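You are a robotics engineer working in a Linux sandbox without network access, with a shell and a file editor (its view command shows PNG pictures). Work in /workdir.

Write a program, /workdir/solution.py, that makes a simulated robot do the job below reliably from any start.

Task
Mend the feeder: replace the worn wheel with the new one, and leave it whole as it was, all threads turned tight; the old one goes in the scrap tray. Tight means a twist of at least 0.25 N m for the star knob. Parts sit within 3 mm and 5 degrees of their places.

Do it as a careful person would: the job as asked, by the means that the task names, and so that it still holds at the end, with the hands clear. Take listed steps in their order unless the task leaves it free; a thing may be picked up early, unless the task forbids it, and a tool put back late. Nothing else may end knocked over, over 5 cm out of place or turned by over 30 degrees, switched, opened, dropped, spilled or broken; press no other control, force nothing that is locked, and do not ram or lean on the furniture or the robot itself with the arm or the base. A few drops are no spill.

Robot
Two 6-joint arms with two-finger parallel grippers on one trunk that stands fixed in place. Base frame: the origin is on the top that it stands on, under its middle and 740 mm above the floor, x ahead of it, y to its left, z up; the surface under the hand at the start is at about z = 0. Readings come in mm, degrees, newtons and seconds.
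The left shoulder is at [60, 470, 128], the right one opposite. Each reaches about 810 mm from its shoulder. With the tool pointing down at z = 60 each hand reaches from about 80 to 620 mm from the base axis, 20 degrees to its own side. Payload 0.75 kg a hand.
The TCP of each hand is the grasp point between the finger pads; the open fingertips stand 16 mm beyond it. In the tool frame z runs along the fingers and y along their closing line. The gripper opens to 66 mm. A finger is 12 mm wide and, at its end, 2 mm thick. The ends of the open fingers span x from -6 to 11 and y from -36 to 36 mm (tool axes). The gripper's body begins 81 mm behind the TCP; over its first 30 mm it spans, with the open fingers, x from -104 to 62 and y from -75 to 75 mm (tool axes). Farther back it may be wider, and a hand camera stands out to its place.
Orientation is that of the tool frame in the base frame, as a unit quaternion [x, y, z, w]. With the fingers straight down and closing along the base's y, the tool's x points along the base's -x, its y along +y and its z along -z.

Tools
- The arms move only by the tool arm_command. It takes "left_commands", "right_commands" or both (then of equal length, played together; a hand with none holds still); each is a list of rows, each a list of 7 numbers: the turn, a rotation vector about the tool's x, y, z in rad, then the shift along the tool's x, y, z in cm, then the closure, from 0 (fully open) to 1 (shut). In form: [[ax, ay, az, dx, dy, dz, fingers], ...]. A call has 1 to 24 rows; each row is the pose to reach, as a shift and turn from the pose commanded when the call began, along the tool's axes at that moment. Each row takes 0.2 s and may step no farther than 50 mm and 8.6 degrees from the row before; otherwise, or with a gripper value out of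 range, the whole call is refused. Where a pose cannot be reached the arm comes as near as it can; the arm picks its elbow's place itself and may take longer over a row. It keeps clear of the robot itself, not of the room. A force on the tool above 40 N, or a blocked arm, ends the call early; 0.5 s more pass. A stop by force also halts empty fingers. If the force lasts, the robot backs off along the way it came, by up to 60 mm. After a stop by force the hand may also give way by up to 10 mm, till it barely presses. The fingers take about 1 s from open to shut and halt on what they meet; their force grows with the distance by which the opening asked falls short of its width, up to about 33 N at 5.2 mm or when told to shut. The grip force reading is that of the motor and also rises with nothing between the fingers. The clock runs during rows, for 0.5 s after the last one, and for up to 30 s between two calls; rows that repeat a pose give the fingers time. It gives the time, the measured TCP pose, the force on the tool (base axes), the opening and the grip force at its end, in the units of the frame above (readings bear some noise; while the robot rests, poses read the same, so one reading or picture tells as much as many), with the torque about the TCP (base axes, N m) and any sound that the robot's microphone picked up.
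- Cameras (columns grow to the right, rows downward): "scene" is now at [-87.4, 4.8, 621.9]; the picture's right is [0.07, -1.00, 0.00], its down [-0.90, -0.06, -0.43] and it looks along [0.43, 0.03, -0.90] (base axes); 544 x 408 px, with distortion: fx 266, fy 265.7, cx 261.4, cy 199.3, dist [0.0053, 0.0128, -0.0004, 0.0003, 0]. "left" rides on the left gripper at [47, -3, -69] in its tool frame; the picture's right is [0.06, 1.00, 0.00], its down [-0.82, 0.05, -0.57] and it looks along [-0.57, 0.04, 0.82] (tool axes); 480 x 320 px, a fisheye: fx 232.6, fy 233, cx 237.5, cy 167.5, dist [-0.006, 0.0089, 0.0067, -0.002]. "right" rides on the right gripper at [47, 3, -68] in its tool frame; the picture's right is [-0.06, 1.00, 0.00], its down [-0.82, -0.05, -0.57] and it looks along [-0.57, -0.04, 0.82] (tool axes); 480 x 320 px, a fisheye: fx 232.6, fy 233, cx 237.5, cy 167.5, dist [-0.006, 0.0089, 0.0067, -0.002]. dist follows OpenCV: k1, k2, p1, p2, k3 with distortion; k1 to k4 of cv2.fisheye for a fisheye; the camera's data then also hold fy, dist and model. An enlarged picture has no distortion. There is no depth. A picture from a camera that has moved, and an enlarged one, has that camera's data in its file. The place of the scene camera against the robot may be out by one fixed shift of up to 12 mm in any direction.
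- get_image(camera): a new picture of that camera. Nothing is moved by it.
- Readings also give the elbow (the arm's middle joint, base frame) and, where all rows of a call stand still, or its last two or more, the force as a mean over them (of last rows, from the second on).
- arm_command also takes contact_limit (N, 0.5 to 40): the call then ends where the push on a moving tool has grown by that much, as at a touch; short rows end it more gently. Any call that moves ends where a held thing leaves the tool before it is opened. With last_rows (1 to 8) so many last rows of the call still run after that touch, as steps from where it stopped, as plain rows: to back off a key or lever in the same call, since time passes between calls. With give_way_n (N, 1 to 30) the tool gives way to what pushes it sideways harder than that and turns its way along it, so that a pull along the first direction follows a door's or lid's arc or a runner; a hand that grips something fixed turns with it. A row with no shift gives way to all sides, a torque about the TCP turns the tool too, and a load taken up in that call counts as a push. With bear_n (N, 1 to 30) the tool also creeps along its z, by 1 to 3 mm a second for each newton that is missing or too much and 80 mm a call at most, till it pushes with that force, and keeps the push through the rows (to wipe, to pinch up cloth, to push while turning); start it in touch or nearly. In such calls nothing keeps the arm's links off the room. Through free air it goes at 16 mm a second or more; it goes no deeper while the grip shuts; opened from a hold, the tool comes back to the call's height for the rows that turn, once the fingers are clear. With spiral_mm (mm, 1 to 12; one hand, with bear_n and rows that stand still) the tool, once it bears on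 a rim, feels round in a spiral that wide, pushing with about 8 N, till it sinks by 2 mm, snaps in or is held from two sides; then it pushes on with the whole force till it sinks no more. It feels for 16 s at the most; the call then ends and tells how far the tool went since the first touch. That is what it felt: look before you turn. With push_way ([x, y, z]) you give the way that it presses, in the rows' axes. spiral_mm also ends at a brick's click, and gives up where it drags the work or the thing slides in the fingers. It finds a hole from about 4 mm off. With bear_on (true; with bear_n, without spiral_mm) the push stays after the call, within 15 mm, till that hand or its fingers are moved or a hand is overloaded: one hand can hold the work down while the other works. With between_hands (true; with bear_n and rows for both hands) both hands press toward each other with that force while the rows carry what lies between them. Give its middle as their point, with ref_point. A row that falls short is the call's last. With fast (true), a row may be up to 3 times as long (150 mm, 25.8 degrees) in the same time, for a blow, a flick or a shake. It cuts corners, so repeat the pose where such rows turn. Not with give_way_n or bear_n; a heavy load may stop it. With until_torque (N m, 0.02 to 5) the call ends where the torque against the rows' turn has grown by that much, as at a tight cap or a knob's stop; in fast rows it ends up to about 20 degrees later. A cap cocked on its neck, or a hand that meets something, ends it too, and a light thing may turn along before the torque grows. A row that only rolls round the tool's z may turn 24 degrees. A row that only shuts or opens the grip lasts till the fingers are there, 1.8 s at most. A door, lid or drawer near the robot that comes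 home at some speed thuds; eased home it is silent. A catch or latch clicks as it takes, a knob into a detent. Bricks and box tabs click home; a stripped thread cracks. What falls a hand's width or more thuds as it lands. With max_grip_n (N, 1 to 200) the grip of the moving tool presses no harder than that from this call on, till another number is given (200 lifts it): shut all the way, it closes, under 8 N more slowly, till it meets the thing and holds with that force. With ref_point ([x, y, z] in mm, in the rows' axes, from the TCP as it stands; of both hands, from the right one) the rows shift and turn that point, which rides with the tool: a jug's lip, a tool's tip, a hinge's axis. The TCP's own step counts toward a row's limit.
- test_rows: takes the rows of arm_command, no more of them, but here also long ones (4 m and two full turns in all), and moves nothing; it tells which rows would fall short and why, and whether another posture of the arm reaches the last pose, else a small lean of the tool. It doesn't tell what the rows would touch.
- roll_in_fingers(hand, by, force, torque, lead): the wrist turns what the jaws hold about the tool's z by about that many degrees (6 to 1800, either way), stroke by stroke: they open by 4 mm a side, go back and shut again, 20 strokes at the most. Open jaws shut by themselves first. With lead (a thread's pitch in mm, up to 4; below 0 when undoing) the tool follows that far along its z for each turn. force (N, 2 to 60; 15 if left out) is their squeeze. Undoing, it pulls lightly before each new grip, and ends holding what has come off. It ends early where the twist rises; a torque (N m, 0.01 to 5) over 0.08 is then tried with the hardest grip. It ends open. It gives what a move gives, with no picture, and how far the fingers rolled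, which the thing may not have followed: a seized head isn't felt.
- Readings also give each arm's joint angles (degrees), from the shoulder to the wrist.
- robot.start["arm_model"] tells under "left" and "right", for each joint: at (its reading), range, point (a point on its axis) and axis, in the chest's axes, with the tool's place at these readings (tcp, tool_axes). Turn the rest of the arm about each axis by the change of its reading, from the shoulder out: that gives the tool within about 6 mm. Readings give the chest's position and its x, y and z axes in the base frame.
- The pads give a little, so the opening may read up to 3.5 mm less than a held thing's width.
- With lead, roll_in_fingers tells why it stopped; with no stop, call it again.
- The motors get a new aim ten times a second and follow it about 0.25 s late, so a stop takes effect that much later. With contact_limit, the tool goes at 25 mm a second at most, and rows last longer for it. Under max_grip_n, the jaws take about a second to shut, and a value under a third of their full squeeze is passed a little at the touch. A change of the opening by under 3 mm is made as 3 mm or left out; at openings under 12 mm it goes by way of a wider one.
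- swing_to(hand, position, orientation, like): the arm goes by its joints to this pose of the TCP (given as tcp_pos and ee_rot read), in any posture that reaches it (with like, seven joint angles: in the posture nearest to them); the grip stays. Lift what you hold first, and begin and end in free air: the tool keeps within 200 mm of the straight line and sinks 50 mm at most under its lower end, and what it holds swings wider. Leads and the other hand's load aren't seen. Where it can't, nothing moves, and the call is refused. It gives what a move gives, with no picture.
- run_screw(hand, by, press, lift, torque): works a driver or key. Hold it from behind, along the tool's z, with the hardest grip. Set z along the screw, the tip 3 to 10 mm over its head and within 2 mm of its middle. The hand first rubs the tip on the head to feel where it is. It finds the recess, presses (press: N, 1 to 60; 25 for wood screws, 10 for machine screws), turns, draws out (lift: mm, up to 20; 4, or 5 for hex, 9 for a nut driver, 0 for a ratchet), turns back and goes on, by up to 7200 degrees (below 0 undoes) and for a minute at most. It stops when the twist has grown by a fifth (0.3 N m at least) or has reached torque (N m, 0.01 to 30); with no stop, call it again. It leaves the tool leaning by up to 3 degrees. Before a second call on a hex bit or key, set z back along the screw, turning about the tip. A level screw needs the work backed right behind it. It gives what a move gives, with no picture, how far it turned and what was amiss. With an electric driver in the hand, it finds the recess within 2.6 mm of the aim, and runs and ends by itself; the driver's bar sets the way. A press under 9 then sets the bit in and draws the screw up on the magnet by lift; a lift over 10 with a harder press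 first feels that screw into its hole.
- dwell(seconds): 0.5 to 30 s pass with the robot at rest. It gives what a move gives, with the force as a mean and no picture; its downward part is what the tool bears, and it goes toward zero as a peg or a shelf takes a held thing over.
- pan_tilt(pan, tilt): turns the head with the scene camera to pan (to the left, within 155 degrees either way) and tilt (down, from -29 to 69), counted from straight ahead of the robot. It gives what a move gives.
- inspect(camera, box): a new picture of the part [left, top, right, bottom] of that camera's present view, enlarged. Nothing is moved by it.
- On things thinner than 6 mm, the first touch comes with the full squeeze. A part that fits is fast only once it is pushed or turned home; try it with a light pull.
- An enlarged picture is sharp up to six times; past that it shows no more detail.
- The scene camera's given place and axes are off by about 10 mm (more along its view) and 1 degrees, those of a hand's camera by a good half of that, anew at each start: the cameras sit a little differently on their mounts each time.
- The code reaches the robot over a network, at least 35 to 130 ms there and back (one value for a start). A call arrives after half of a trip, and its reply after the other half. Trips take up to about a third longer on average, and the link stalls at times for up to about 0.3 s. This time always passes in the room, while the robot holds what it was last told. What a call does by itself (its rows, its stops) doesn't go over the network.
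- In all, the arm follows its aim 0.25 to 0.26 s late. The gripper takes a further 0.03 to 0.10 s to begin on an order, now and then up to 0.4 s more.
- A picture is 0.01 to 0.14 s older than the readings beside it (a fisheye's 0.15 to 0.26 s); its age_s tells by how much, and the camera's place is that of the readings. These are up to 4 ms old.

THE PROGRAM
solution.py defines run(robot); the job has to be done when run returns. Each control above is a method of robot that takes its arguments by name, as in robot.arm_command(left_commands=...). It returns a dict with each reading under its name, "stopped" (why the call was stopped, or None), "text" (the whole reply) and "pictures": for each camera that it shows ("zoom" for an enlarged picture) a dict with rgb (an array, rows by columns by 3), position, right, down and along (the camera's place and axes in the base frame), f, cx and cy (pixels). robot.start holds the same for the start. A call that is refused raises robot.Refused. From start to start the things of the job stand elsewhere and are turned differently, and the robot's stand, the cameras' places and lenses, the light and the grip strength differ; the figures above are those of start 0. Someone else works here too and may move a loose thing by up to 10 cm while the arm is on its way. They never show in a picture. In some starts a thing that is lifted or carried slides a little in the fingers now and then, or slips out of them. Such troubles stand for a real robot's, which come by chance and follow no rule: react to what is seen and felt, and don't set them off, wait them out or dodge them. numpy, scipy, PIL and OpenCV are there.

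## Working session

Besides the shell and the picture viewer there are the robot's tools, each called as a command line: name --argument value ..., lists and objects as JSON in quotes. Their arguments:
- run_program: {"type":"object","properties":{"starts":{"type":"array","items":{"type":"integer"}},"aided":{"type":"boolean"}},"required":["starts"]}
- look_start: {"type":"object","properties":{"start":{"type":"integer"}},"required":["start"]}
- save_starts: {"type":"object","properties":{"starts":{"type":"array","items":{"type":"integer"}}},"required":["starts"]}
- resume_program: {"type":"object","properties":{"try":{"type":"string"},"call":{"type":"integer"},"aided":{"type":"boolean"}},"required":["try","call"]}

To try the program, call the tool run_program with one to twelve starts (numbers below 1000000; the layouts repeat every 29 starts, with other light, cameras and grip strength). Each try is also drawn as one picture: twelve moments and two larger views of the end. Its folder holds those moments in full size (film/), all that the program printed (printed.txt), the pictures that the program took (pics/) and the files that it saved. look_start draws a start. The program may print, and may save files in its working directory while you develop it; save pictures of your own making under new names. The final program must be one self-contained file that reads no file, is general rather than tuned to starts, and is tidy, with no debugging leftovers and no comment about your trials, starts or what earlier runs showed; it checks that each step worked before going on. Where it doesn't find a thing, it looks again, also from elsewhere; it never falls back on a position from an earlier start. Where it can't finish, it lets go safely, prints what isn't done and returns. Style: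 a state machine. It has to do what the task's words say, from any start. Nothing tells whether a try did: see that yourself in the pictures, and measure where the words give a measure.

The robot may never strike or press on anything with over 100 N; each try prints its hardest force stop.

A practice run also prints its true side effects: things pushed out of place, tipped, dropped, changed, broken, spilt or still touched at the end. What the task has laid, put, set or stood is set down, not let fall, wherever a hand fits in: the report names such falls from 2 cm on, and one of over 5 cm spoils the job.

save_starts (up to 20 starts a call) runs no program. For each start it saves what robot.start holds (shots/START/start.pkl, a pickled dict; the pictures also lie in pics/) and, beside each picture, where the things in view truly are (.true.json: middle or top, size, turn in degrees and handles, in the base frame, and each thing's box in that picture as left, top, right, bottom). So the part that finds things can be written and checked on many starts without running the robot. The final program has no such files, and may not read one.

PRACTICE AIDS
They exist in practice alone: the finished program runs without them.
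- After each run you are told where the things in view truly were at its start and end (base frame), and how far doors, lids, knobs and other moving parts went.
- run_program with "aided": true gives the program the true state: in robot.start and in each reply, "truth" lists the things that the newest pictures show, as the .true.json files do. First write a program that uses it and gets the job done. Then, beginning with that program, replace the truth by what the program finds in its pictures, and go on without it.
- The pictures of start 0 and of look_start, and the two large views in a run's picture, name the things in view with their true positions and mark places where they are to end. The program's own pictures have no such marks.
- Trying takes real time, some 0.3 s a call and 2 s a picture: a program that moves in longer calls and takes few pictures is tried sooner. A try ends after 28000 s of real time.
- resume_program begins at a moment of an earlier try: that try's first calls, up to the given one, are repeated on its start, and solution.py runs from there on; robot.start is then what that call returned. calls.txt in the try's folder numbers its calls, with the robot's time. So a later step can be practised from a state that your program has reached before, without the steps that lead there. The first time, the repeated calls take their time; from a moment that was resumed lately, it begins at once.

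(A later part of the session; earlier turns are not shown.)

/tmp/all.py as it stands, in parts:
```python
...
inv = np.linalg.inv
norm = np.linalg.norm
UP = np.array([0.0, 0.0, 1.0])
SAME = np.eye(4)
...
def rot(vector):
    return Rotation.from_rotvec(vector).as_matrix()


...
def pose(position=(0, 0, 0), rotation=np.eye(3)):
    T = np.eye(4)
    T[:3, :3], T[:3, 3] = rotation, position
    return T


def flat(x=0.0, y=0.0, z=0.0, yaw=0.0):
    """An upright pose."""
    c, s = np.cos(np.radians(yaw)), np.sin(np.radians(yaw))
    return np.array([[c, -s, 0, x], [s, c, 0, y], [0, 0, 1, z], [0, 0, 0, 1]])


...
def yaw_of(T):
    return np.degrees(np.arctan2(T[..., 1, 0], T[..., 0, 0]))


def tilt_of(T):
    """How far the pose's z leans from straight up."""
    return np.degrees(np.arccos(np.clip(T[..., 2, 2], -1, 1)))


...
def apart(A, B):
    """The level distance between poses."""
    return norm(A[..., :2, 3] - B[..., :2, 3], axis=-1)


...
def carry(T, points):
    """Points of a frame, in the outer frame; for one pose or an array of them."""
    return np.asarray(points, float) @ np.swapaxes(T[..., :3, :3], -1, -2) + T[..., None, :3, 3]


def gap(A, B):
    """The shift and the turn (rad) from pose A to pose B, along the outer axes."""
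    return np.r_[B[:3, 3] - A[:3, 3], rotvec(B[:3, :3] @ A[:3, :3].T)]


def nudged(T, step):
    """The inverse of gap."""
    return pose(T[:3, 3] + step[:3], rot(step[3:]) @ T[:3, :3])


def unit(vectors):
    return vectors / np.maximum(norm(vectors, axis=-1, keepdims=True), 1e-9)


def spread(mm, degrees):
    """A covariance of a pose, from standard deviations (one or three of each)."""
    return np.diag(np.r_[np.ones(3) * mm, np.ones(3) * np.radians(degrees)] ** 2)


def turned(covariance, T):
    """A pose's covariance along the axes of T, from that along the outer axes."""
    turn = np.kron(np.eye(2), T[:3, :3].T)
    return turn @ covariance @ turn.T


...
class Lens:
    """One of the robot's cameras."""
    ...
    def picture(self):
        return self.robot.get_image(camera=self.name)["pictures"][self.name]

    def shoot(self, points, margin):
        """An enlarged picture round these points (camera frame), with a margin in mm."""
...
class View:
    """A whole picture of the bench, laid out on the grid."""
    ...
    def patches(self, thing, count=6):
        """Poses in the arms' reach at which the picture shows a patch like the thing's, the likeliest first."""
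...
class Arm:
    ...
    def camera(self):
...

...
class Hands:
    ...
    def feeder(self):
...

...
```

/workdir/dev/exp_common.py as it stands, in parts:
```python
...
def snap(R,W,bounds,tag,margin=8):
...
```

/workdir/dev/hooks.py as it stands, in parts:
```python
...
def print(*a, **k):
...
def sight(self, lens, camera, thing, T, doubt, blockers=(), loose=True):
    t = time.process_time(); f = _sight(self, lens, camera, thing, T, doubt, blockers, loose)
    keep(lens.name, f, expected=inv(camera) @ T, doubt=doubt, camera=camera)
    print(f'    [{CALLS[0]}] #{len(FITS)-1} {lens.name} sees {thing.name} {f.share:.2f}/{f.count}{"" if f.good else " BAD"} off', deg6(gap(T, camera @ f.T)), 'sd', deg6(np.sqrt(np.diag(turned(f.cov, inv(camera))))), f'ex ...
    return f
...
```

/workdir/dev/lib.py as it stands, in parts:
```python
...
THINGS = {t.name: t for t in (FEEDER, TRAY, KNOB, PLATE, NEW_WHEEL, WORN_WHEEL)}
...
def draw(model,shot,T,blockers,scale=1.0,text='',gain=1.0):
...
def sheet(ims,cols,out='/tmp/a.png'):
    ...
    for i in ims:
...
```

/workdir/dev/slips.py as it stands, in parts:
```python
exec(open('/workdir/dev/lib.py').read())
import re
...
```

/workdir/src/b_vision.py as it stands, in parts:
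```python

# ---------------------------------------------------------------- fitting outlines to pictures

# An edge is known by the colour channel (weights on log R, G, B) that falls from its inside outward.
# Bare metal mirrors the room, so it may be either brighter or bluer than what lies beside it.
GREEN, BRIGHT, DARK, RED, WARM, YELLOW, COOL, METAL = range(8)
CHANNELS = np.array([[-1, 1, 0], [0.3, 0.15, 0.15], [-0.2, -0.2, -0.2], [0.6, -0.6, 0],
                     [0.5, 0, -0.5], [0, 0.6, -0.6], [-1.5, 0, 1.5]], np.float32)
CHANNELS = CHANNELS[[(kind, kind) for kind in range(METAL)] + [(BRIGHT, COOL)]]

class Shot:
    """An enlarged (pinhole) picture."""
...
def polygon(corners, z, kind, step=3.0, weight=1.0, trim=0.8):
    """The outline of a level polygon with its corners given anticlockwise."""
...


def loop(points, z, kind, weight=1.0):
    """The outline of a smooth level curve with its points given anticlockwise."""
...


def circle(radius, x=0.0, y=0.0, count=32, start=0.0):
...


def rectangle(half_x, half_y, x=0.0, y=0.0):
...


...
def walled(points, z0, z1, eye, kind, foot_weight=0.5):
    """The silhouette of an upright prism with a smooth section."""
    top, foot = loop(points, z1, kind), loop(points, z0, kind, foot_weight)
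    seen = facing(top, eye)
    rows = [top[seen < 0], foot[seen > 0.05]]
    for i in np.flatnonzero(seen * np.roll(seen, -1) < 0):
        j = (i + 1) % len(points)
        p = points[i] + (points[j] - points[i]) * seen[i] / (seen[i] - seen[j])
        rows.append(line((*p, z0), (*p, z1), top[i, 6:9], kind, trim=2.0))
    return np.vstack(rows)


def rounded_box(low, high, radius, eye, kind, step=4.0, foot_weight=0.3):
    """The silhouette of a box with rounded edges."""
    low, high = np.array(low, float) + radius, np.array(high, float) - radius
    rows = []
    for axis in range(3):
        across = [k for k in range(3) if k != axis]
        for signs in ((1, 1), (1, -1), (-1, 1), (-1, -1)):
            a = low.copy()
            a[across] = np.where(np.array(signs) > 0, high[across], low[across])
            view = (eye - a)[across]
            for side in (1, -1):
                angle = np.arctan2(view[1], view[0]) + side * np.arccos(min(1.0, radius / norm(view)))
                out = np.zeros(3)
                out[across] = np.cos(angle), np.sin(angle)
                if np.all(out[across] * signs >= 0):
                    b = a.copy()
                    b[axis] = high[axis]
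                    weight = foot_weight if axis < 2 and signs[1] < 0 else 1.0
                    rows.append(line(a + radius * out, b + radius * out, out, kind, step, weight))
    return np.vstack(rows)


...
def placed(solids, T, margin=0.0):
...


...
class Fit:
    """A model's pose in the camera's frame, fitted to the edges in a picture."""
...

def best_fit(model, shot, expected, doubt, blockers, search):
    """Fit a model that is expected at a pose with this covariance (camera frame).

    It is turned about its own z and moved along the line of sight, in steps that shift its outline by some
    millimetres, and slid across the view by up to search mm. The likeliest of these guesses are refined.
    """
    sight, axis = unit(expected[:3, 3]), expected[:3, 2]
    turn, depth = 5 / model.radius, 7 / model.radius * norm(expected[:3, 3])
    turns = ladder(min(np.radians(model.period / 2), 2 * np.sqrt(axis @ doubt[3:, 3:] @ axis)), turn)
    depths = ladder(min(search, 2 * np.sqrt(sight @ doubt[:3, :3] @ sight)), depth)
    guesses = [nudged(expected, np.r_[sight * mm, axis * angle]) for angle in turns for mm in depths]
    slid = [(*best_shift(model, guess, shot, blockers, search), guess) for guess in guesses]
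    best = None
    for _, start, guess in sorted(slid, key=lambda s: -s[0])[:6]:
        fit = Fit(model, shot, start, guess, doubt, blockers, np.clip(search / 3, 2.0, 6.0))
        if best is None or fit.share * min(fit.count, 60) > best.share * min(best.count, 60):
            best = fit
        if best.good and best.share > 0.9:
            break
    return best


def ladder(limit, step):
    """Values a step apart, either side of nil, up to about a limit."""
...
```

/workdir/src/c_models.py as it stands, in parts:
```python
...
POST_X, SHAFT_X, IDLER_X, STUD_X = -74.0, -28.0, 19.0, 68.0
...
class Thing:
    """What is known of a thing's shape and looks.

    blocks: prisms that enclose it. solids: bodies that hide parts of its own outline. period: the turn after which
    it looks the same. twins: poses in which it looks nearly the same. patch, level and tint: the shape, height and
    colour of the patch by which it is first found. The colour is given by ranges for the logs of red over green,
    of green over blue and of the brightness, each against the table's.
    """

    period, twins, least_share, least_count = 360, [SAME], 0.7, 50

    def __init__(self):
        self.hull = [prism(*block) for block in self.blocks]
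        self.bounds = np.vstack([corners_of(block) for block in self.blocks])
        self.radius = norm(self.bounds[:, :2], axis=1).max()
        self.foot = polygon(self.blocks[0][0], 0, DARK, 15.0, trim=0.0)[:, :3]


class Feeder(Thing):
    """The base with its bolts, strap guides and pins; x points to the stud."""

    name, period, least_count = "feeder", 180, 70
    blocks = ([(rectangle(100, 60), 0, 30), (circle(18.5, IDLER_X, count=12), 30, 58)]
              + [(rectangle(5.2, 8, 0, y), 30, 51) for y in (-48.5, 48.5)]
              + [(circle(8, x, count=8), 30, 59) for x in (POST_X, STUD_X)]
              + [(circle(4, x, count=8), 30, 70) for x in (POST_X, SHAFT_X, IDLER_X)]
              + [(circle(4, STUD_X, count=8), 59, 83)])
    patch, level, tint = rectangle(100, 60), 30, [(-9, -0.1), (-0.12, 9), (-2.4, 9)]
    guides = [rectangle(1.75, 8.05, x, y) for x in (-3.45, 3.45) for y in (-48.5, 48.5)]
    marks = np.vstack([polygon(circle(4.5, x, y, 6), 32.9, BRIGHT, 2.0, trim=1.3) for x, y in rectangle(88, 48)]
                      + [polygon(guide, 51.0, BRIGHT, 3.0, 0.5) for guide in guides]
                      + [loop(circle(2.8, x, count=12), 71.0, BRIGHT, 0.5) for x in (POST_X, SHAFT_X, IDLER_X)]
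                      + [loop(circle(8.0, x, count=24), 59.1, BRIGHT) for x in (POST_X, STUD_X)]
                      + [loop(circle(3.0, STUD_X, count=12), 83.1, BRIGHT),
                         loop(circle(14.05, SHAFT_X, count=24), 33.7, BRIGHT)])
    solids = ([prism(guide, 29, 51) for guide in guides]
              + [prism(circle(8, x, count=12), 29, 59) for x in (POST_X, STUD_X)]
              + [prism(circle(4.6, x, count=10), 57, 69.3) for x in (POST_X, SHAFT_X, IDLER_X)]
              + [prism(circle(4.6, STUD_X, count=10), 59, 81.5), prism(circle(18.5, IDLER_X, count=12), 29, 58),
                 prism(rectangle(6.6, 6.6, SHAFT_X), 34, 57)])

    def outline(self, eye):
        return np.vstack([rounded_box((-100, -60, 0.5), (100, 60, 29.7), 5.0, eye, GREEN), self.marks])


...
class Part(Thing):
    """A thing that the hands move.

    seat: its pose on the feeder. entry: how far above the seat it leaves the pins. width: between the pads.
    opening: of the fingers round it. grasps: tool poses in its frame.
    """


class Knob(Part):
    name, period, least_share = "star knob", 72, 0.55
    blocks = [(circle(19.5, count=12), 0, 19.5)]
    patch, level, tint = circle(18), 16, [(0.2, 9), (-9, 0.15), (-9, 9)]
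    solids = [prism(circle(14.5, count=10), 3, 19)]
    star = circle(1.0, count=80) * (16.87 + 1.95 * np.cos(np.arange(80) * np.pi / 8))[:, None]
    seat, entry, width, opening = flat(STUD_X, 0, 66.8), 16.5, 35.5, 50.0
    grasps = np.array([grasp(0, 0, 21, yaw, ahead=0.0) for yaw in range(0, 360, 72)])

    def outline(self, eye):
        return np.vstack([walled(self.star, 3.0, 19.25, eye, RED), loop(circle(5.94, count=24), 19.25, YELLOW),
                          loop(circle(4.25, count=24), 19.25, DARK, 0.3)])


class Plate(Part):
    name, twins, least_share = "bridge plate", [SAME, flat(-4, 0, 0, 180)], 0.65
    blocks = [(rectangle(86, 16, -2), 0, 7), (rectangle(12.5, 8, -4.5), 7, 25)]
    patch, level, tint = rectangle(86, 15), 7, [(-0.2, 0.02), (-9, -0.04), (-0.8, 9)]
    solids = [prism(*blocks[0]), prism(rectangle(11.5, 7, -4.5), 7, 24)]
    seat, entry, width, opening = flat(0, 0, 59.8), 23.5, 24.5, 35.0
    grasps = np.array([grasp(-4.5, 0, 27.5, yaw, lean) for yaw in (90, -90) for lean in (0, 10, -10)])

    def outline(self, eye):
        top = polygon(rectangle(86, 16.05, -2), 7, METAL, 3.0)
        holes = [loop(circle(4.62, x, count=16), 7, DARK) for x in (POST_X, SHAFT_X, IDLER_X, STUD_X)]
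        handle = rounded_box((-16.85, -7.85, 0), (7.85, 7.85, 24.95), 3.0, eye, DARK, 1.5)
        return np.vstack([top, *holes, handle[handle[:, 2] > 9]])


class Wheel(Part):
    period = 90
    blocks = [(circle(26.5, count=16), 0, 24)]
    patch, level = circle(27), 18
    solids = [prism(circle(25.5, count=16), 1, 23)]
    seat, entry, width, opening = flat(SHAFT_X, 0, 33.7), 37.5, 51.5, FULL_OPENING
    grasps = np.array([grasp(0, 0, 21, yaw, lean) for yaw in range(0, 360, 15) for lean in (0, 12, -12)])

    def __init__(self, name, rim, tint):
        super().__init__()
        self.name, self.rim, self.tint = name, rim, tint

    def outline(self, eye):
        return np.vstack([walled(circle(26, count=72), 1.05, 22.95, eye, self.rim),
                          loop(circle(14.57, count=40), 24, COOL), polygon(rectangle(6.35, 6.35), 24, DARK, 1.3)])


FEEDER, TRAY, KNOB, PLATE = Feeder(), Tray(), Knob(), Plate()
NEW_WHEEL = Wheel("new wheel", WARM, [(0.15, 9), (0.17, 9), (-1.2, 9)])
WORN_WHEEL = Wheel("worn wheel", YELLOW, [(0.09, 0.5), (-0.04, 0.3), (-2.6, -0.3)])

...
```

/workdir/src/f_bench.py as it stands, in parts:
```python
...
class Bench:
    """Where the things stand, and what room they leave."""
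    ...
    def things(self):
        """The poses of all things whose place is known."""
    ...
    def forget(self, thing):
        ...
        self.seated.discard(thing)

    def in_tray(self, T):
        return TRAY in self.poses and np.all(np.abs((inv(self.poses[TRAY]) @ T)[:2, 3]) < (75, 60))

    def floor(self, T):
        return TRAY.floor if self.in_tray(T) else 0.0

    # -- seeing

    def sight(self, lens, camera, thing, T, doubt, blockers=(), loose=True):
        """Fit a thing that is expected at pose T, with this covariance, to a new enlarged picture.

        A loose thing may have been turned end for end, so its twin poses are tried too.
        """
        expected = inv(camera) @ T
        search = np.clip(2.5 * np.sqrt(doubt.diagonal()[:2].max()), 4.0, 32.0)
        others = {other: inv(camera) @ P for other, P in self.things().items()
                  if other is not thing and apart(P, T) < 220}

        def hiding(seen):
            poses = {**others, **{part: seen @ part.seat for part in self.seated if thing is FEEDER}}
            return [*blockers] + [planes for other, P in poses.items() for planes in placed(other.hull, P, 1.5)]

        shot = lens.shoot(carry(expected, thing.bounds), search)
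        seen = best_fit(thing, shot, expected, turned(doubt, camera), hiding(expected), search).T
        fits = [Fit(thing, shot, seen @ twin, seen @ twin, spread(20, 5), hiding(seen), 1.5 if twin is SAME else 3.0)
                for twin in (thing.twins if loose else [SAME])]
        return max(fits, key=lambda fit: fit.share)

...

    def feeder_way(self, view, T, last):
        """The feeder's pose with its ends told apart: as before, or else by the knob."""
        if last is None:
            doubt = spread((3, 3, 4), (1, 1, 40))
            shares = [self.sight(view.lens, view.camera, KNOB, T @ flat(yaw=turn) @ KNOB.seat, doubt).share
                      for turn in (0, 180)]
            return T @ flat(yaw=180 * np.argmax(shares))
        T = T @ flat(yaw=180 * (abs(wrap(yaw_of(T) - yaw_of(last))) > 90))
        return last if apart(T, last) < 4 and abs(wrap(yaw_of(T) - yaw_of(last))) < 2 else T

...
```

View /tmp/a.png

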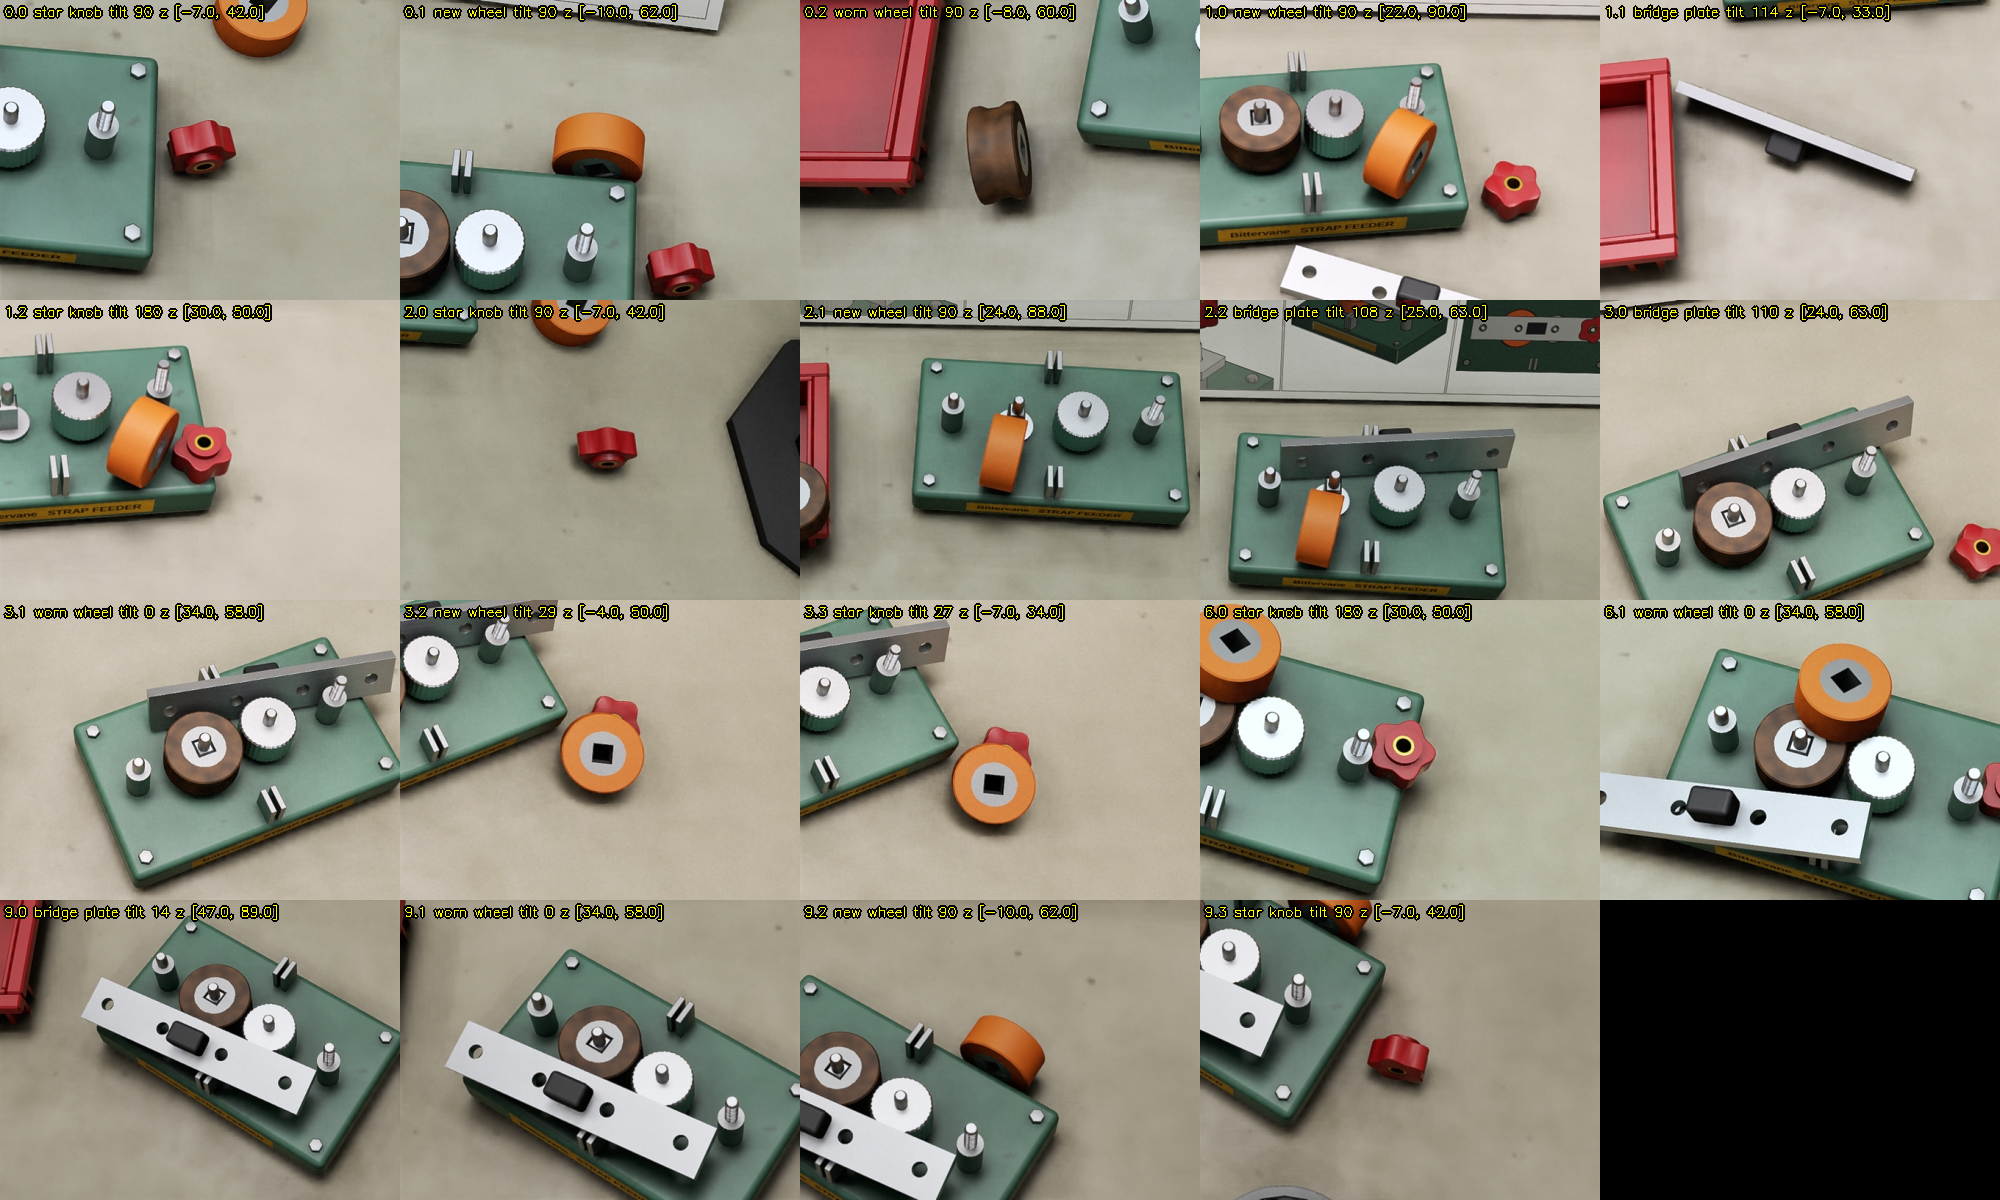

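```bash
cd /workdir && cp -r src old/src_020 && python3 - <<'E'
p='src/b_vision.py'; s=open(p).read()
s=s.replace('''# Bare metal mirrors the room, so it may be either brighter or bluer than what lies beside it.
GREEN, BRIGHT, DARK, RED, WARM, YELLOW, COOL, METAL = range(8)
''','''# The last kinds allow two channels: bare metal mirrors the room, and brown may lie on green or on red.
GREEN, BRIGHT, DARK, RED, WARM, YELLOW, COOL, METAL, GREY, BROWN = range(10)
''')
s=s.replace("+ [(BRIGHT, COOL)]]","+ [(BRIGHT, COOL), (DARK, COOL), (WARM, YELLOW)]]")
s=s.replace('''    """The silhouette of an upright prism with a smooth section."""''','''    """The silhouette of a prism with a smooth section."""''')
s=s.replace("    rows = [top[seen < 0], foot[seen > 0.05]]\n","    rows = [top[(seen < 0) == (eye[2] > z1)], foot[((seen < 0) == (eye[2] < z0)) & (np.abs(seen) > 0.05)]]\n")
s=s.replace('''def rounded_box(''','''def on_faces(marks, z0, z1, eye):
    """Level marks, put on whichever of a body's two level faces is plainly in view."""
    rows = [marks + np.eye(11)[2] * z for z, side in ((z0, -1), (z1, 1)) if side * unit(eye - z * UP)[2] > 0.25]
    return rows[0] if rows else marks[:0]


def rounded_box(''')
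old=s[s.index("def best_fit("):s.index("    slid = [")]
new='''def best_fit(model, shot, poses, doubt, blockers, search):
    """Fit a model that is expected at one of these poses, with this covariance (camera frame).

    It is turned about its own z and moved along the line of sight, in steps that shift its outline by some
    millimetres, and slid across the view by up to search mm. The likeliest of these guesses are refined.
    """
    guesses = []
    for T in poses:
        sight, axis = unit(T[:3, 3]), T[:3, 2]
        turns = ladder(min(np.radians(model.period / 2), 2 * np.sqrt(axis @ doubt[3:, 3:] @ axis)), 5 / model.radius)
        depths = ladder(2 * np.sqrt(sight @ doubt[:3, :3] @ sight), 7 / model.radius * norm(T[:3, 3]))
        guesses += [nudged(T, np.r_[sight * mm, axis * angle]) for angle in turns for mm in depths]
'''
s=s.replace(old,new)
s=s.replace("key=lambda s: -s[0])[:6]:","key=lambda s: -s[0])[:5 + len(poses) // 4]:")
open(p,'w').write(s)

p='src/c_models.py'; s=open(p).read()
s=s.replace('''        return np.vstack([walled(self.star, 3.0, 19.25, eye, RED), loop(circle(5.94, count=24), 19.25, YELLOW),
                          loop(circle(4.25, count=24), 19.25, DARK, 0.3)])''','''        return np.vstack([walled(self.star, 3.0, 19.25, eye, RED), on_faces(self.bush, 0.0, 19.25, eye)])''')
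s=s.replace('''    seat, entry, width, opening = flat(STUD_X''','''    bush = np.vstack([loop(circle(5.94, count=24), 0, YELLOW), loop(circle(4.25, count=24), 0, DARK, 0.3)])
    twins = [SAME, pose((0, 0, 22.25), rot([np.pi, 0, 0]))]
    seat, entry, width, opening = flat(STUD_X''')
s=s.replace('''        top = polygon(rectangle(86, 16.05, -2), 7, METAL, 3.0)
        holes = [loop(circle(4.62, x, count=16), 7, DARK) for x in (POST_X, SHAFT_X, IDLER_X, STUD_X)]
        handle = rounded_box((-16.85, -7.85, 0), (7.85, 7.85, 24.95), 3.0, eye, DARK, 1.5)
        return np.vstack([top, *holes, handle[handle[:, 2] > 9]])''','''        if unit(eye)[2] > 0.55:
            bar = polygon(rectangle(86, 16.05, -2), 7, METAL, 3.0)
        else:
            bar = rounded_box((-88, -16.05, 0), (84, 16.05, 7), 0.1, eye, GREY, 3.0, 1.0)
        handle = rounded_box((-16.85, -7.85, 0), (7.85, 7.85, 24.95), 3.0, eye, DARK, 1.5)
        return np.vstack([bar, on_faces(self.holes, 0, 7, eye), handle[handle[:, 2] > 9]])''')
s=s.replace('''    seat, entry, width, opening = flat(0, 0, 59.8)''','''    holes = np.vstack([loop(circle(4.62, x, count=16), 0, DARK) for x in (POST_X, SHAFT_X, IDLER_X, STUD_X)])
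    turns = [(0, pitch, roll) for pitch in (0, 18, -18) for roll in (0, 40, -40, 75, -75, 110, -110, 145, -145, 180)]
    seat, entry, width, opening = flat(0, 0, 59.8)''')
s=s.replace('''        return np.vstack([walled(circle(26, count=72), 1.05, 22.95, eye, self.rim),
                          loop(circle(14.57, count=40), 24, COOL), polygon(rectangle(6.35, 6.35), 24, DARK, 1.3)])''','''        return np.vstack([walled(circle(26, count=72), 1.05, 22.95, eye, self.rim), on_faces(self.hub, 0, 24, eye)])''')
s=s.replace('''    seat, entry, width, opening = flat(SHAFT_X''','''    hub = np.vstack([loop(circle(14.57, count=40), 0, COOL), polygon(rectangle(6.35, 6.35), 0, DARK, 1.3)])
    seat, entry, width, opening = flat(SHAFT_X''')
s=s.replace('"worn wheel", YELLOW,','"worn wheel", BROWN,')
s=s.replace('''    period, twins, least_share, least_count = 360, [SAME], 0.7, 50
''','''    period, twins, turns, least_share, least_count = 360, [SAME], [(0, 0, 0)], 0.7, 50
''')
s=s.replace('''        self.radius = norm(''','''        turns = Rotation.from_euler("ZYX", self.turns, degrees=True).as_matrix()
        self.attitudes = np.array([pose(self.level * UP, turn) @ flat(z=-self.level) for turn in turns])
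        self.radius = norm(''')
s=s.replace('''    name, period, least_count = "feeder", 180, 70
''','''    name, period, turns, least_count = "feeder", 180, [(0, 0, 0), (180, 0, 0)], 70
''')
s=s.replace('''grasps: tool poses in its frame.
    """
''','''grasps: tool poses in its frame.
    """

    turns = [(0, 0, 0)] + [(yaw, 0, roll) for yaw in range(0, 360, 24) for roll in (30, 60, 90)]
''')
open(p,'w').write(s)

p='src/f_bench.py'; s=open(p).read()
old=s[s.index("    def sight("):s.index("    def feeder_way(")]
new='''    def sight(self, lens, camera, thing, poses, doubt, blockers=(), loose=True):
        """Fit a thing that is expected at one of these poses, with this covariance, to a new enlarged picture.

        A loose thing may have been turned over or end for end, so its twin poses are tried too.
        """
        expected = inv(camera) @ np.array(poses)
        search = np.clip(2.5 * np.sqrt(doubt.diagonal()[:2].max()), 4.0, 32.0)
        others = {other: inv(camera) @ P for other, P in self.things().items()
                  if other is not thing and apart(P, poses[0]) < 220}

        def hiding(seen):
            near = {**others, **{part: seen @ part.seat for part in self.seated if thing is FEEDER}}
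            return [*blockers] + [planes for other, P in near.items() for planes in placed(other.hull, P, 1.5)]

        shot = lens.shoot(carry(expected, thing.bounds).reshape(-1, 3), search)
        seen = best_fit(thing, shot, expected, turned(doubt, camera), hiding(expected[0]), search).T
        fits = [Fit(thing, shot, seen @ twin, seen @ twin, spread(20, 5), hiding(seen), 1.5 if twin is SAME else 3.0)
                for twin in (thing.twins if loose else [SAME])]
        return max(fits, key=lambda fit: fit.share)

    def find(self, view, thing):
        """Look for a thing where it last was, then at the patches of its colour. Returns whether it was found.

        The feeder, once found, also sets the view's camera right.
        """
        last, eye = self.poses.get(thing), view.camera[:3, 3]
        others = [P for other, P in self.things().items() if other is not thing and isinstance(other, Part)]
        trials = [([last], spread(10, (1, 1, 5)))] if last is not None else []
        trials += [(T @ thing.attitudes, spread((10, 10, 25), np.degrees(7 / thing.radius))) for T in view.patches(thing)]
        for poses, doubt in trials:
            fit = self.sight(view.lens, view.camera, thing, poses, doubt, view.blockers)
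            found = view.camera @ fit.T
            if not fit.good or isinstance(thing, Part) and any(norm(gap(found, P)[:3]) < 12 for P in others):
                continue
            if self.stands(thing, found):
                ray = found[:3, 3] - eye
                found = flat(*(eye + ray * (self.floor(thing, found) - eye[2]) / ray[2]), yaw_of(found))
            elif not isinstance(thing, Part) or not -15 < carry(found, thing.bounds)[:, 2].min() < 90:
                continue
            if thing is FEEDER:
                view.camera = found @ inv(fit.T)
                found = self.feeder_way(view, found, last)
            self.place(thing, found)
            return True
        return False

'''
s=s.replace(old,new)
old=s[s.index("    def floor("):s.index("    # -- seeing")]
new='''    def floor(self, thing, T):
        return TRAY.floor if isinstance(thing, Part) and self.in_tray(T) else 0.0

    def stands(self, thing, T):
        """Whether a pose, as seen, is an upright one on the table or in the tray."""
        return tilt_of(T) < 10 and abs(T[2, 3] - self.floor(thing, T)) < (15 if isinstance(thing, Part) else 45)

'''
s=s.replace(old,new)
s=s.replace('''    def in_tray(''','''    def place(self, thing, T):
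        """Note where a thing was seen. A part that is in its seat rides with the feeder."""
        self.poses[thing] = T
        if isinstance(thing, Part) and FEEDER in self.poses:
            off = inv(self.poses[FEEDER] @ thing.seat) @ T
            if apart(off, SAME) < 5 and tilt_of(off) < 6 and -7 < off[2, 3] < thing.travel + 5:
                self.forget(thing)
                self.seated.add(thing)

    def in_tray(''')
s=s.replace("KNOB, T @ flat(yaw=turn) @ KNOB.seat, doubt).share","KNOB, [T @ flat(yaw=turn) @ KNOB.seat], doubt).share")
open(p,'w').write(s)
p='src/c_models.py'; s=open(p).read()
s=s.replace("    turns = [(0, 0, 0)] + [(yaw","    travel = 0.0\n    turns = [(0, 0, 0)] + [(yaw")
open(p,'w').write(s)
E
cat > dev/fallen.py <<'E'
exec(open('/workdir/dev/lib.py').read())
from multiprocessing import Pool
class RB:
    def __init__(s,p): s.start={'pictures':{'scene':p}}
    def get_image(s,camera): return s.start
def bench_of(snap):
    b=Bench([]); b.poses={THINGS[k]:T for k,T in snap['poses'].items()}; b.seated={THINGS[k] for k in snap['seated']}; return b
def one(a):
    tag,s=a; th=THINGS[s['name']]; b=bench_of(s['snap']); b.forget(th)
    lens=Lens(RB(s['whole']),'scene'); shot=Shot(dict(rgb=s['raw'],f=s['f'],cx=s['centre'][0],cy=s['centre'][1])); shot.raw=s['raw']
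    lens.shoot=lambda *a:shot; v=View(lens,s['camera']); P=v.patches(th); eye=s['camera'][:3,3]
    c=eye+(s['c']-eye)*(th.level-eye[2])/(s['c'][2]-eye[2]); k=[i for i,T in enumerate(P) if norm(T[:2,3]-c[:2])<30]
    if not k: print(tag,'NO PATCH'); P=[flat(*c[:2],0,s['truth']['yaw'])]; k=[0]
    t=time.process_time(); f=b.sight(lens,s['camera'],th,P[k[0]]@th.attitudes,spread((10,10,25),np.degrees(7/th.radius)))
    T=s['camera']@f.T; mid=carry(T,[(th.bounds.min(0)+th.bounds.max(0))/2])[0]
    print(tag,th.name,'rank',k[0],f'poff {norm(P[k[0]][:2,3]-c[:2]):.0f} share {f.share:.2f}/{f.count} tilt {tilt_of(T):.0f} true {s["truth"]["tilt"]}','off',mid-s['c'],f'{time.process_time()-t:.1f}s')
    return draw(th,shot,f.T,f.blockers,400/shot.size[0],f'{tag} {f.share:.2f}')
A=[(f'{d.split("start")[-1]}.{k}',s) for d in sorted(glob.glob('/workdir/runs/021_start*')) for k,s in enumerate(pickle.load(open(d+'/shots.pkl','rb')))]
if sys.argv[1:]: A=[a for a in A if a[0] in sys.argv[1:] or a[1]['name'].split()[-1] in sys.argv[1:]]
with Pool(2) as p: sheet(p.map(one,A),5)
E
OMP_NUM_THREADS=1 python3 dev/fallen.py | sort
```

```text
0.0 star knob rank 0 poff 1 share 0.86/121 tilt 91 true 90 off [-1.63  1.33  4.28] 6.8s
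0.1 new wheel rank 0 poff 1 share 0.97/86 tilt 92 true 90 off [ 0.51  1.23 -1.09] 7.4s
0.2 worn wheel rank 0 poff 5 share 0.91/79 tilt 92 true 90 off [-1.79 -0.52  0.28] 10.7s
1.0 new wheel rank 0 poff 3 share 0.98/23 tilt 90 true 90 off [ 25.91  -3.75 -33.4 ] 1.3s
1.1 bridge plate rank 2 poff 10 share 0.72/117 tilt 107 true 114 off [ 22.41   7.78 -73.51] 27.8s
1.2 star knob rank 0 poff 1 share 1.00/32 tilt 5 true 180 off [ 11.4   -3.65 -22.22] 2.4s
2.0 star knob rank 1 poff 5 share 0.69/101 tilt 92 true 90 off [-0.39  2.12  9.5 ] 6.4s
2.1 new wheel rank 0 poff 3 share 0.67/30 tilt 91 true 90 off [ 14.79  -5.93 -29.95] 1.7s
2.2 NO PATCH
2.2 bridge plate rank 0 poff 0 share 0.44/72 tilt 108 true 108 off [ 65.8  -15.33 -51.95] 14.8s
3.0 NO PATCH
3.0 bridge plate rank 0 poff 0 share 0.49/35 tilt 114 true 110 off [ 12.29  -4.38 -24.53] 13.6s
3.1 worn wheel rank 0 poff 4 share 0.64/14 tilt 99 true 0 off [ 11.43  -9.71 -24.51] 1.3s
3.2 new wheel rank 0 poff 1 share 0.92/139 tilt 29 true 29 off [ 0.26 -0.32 -0.98] 8.2s
3.3 NO PATCH
3.3 star knob rank 0 poff 0 share 0.44/39 tilt 50 true 27 off [-4.19  2.09 15.23] 6.3s
6.0 star knob rank 0 poff 2 share 0.79/83 tilt 175 true 180 off [  4.35  -1.61 -11.02] 2.6s
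6.1 worn wheel rank 1 poff 5 share 0.17/4 tilt 84 true 0 off [ 16.83  -2.85 -20.22] 1.3s
9.0 bridge plate rank 0 poff 3 share 1.00/15 tilt 74 true 14 off [ 20.42  13.9  -79.47] 11.1s
9.1 NO PATCH
9.1 worn wheel rank 0 poff 0 share 0.71/20 tilt 114 true 0 off [ 14.49   3.47 -25.55] 1.3s
9.2 new wheel rank 0 poff 2 share 0.86/82 tilt 92 true 90 off [-1.35 -0.93 -0.93] 7.8s
9.3 star knob rank 0 poff 3 share 0.85/126 tilt 90 true 90 off [-0.18 -0.68 -9.92] 6.5s
```

View /tmp/a.png

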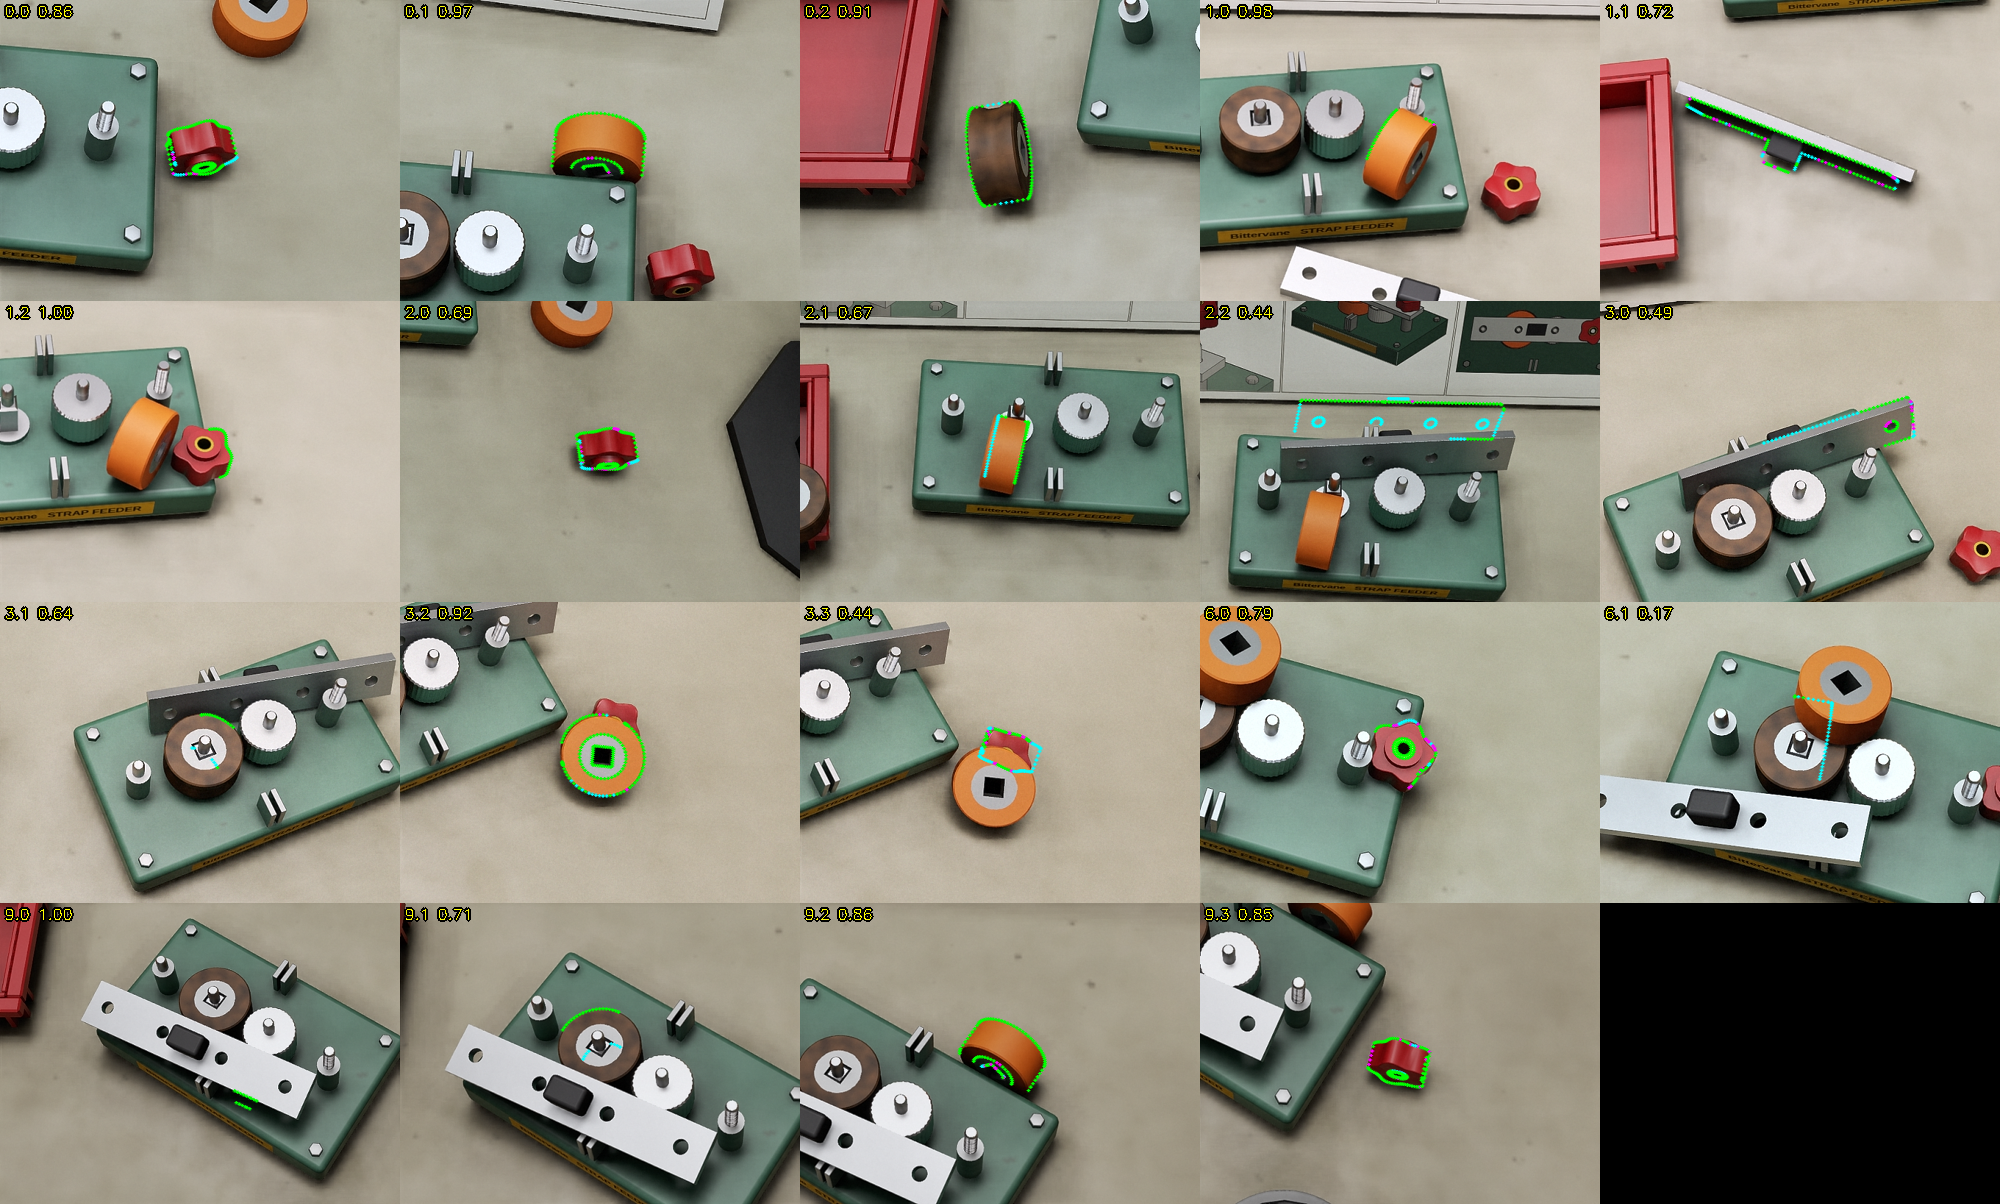

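```bash
cd /workdir; ls; wc -l src/*.py dev/*.py; cat mk.sh; ls runs | tail -20
```

```text
__pycache__
dev
mk.sh
mont.py
old
pics
runs
shots
solution.py
src
start0
   116 src/a_geometry.py
   261 src/b_vision.py
   173 src/c_models.py
   141 src/d_cameras.py
   287 src/e_arm.py
   185 src/f_bench.py
   506 src/g_job.py
    32 dev/ba0.py
    63 dev/base.py
    24 dev/coarse.py
    18 dev/e1.py
    23 dev/e2.py
    27 dev/e3.py
    42 dev/e4.py
    36 dev/e5.py
    14 dev/e6.py
    28 dev/e7.py
    63 dev/exp_common.py
    80 dev/fake.py
    20 dev/fallen.py
    88 dev/hooks.py
     5 dev/lag.py
    34 dev/lib.py
    24 dev/patch.py
     7 dev/show.py
     9 dev/slips.py
    17 dev/stat.py
    14 dev/t1.py
    14 dev/t10.py
     5 dev/t11.py
    21 dev/t12.py
    30 dev/t13.py
    35 dev/t2.py
    15 dev/t3.py
    17 dev/t4.py
    47 dev/t5.py
    21 dev/t6.py
     7 dev/t7.py
     6 dev/t8.py
    17 dev/t9.py
     9 dev/tq.py
    57 dev/x_drop.py
    18 dev/x_torque.py
  2656 total
#!/bin/bash
cd /workdir; cat src/[a-z]_*.py "$@" > solution.py; python3 -m py_compile solution.py
019_start28
019_start7
020_start18
020_start20
020_start25
020_start27
020_start28
020_start29
020_start30
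020_start31
020_start32
020_start33
020_start34
020_start35
021_start0
021_start1
021_start2
021_start3
021_start6
021_start9
```

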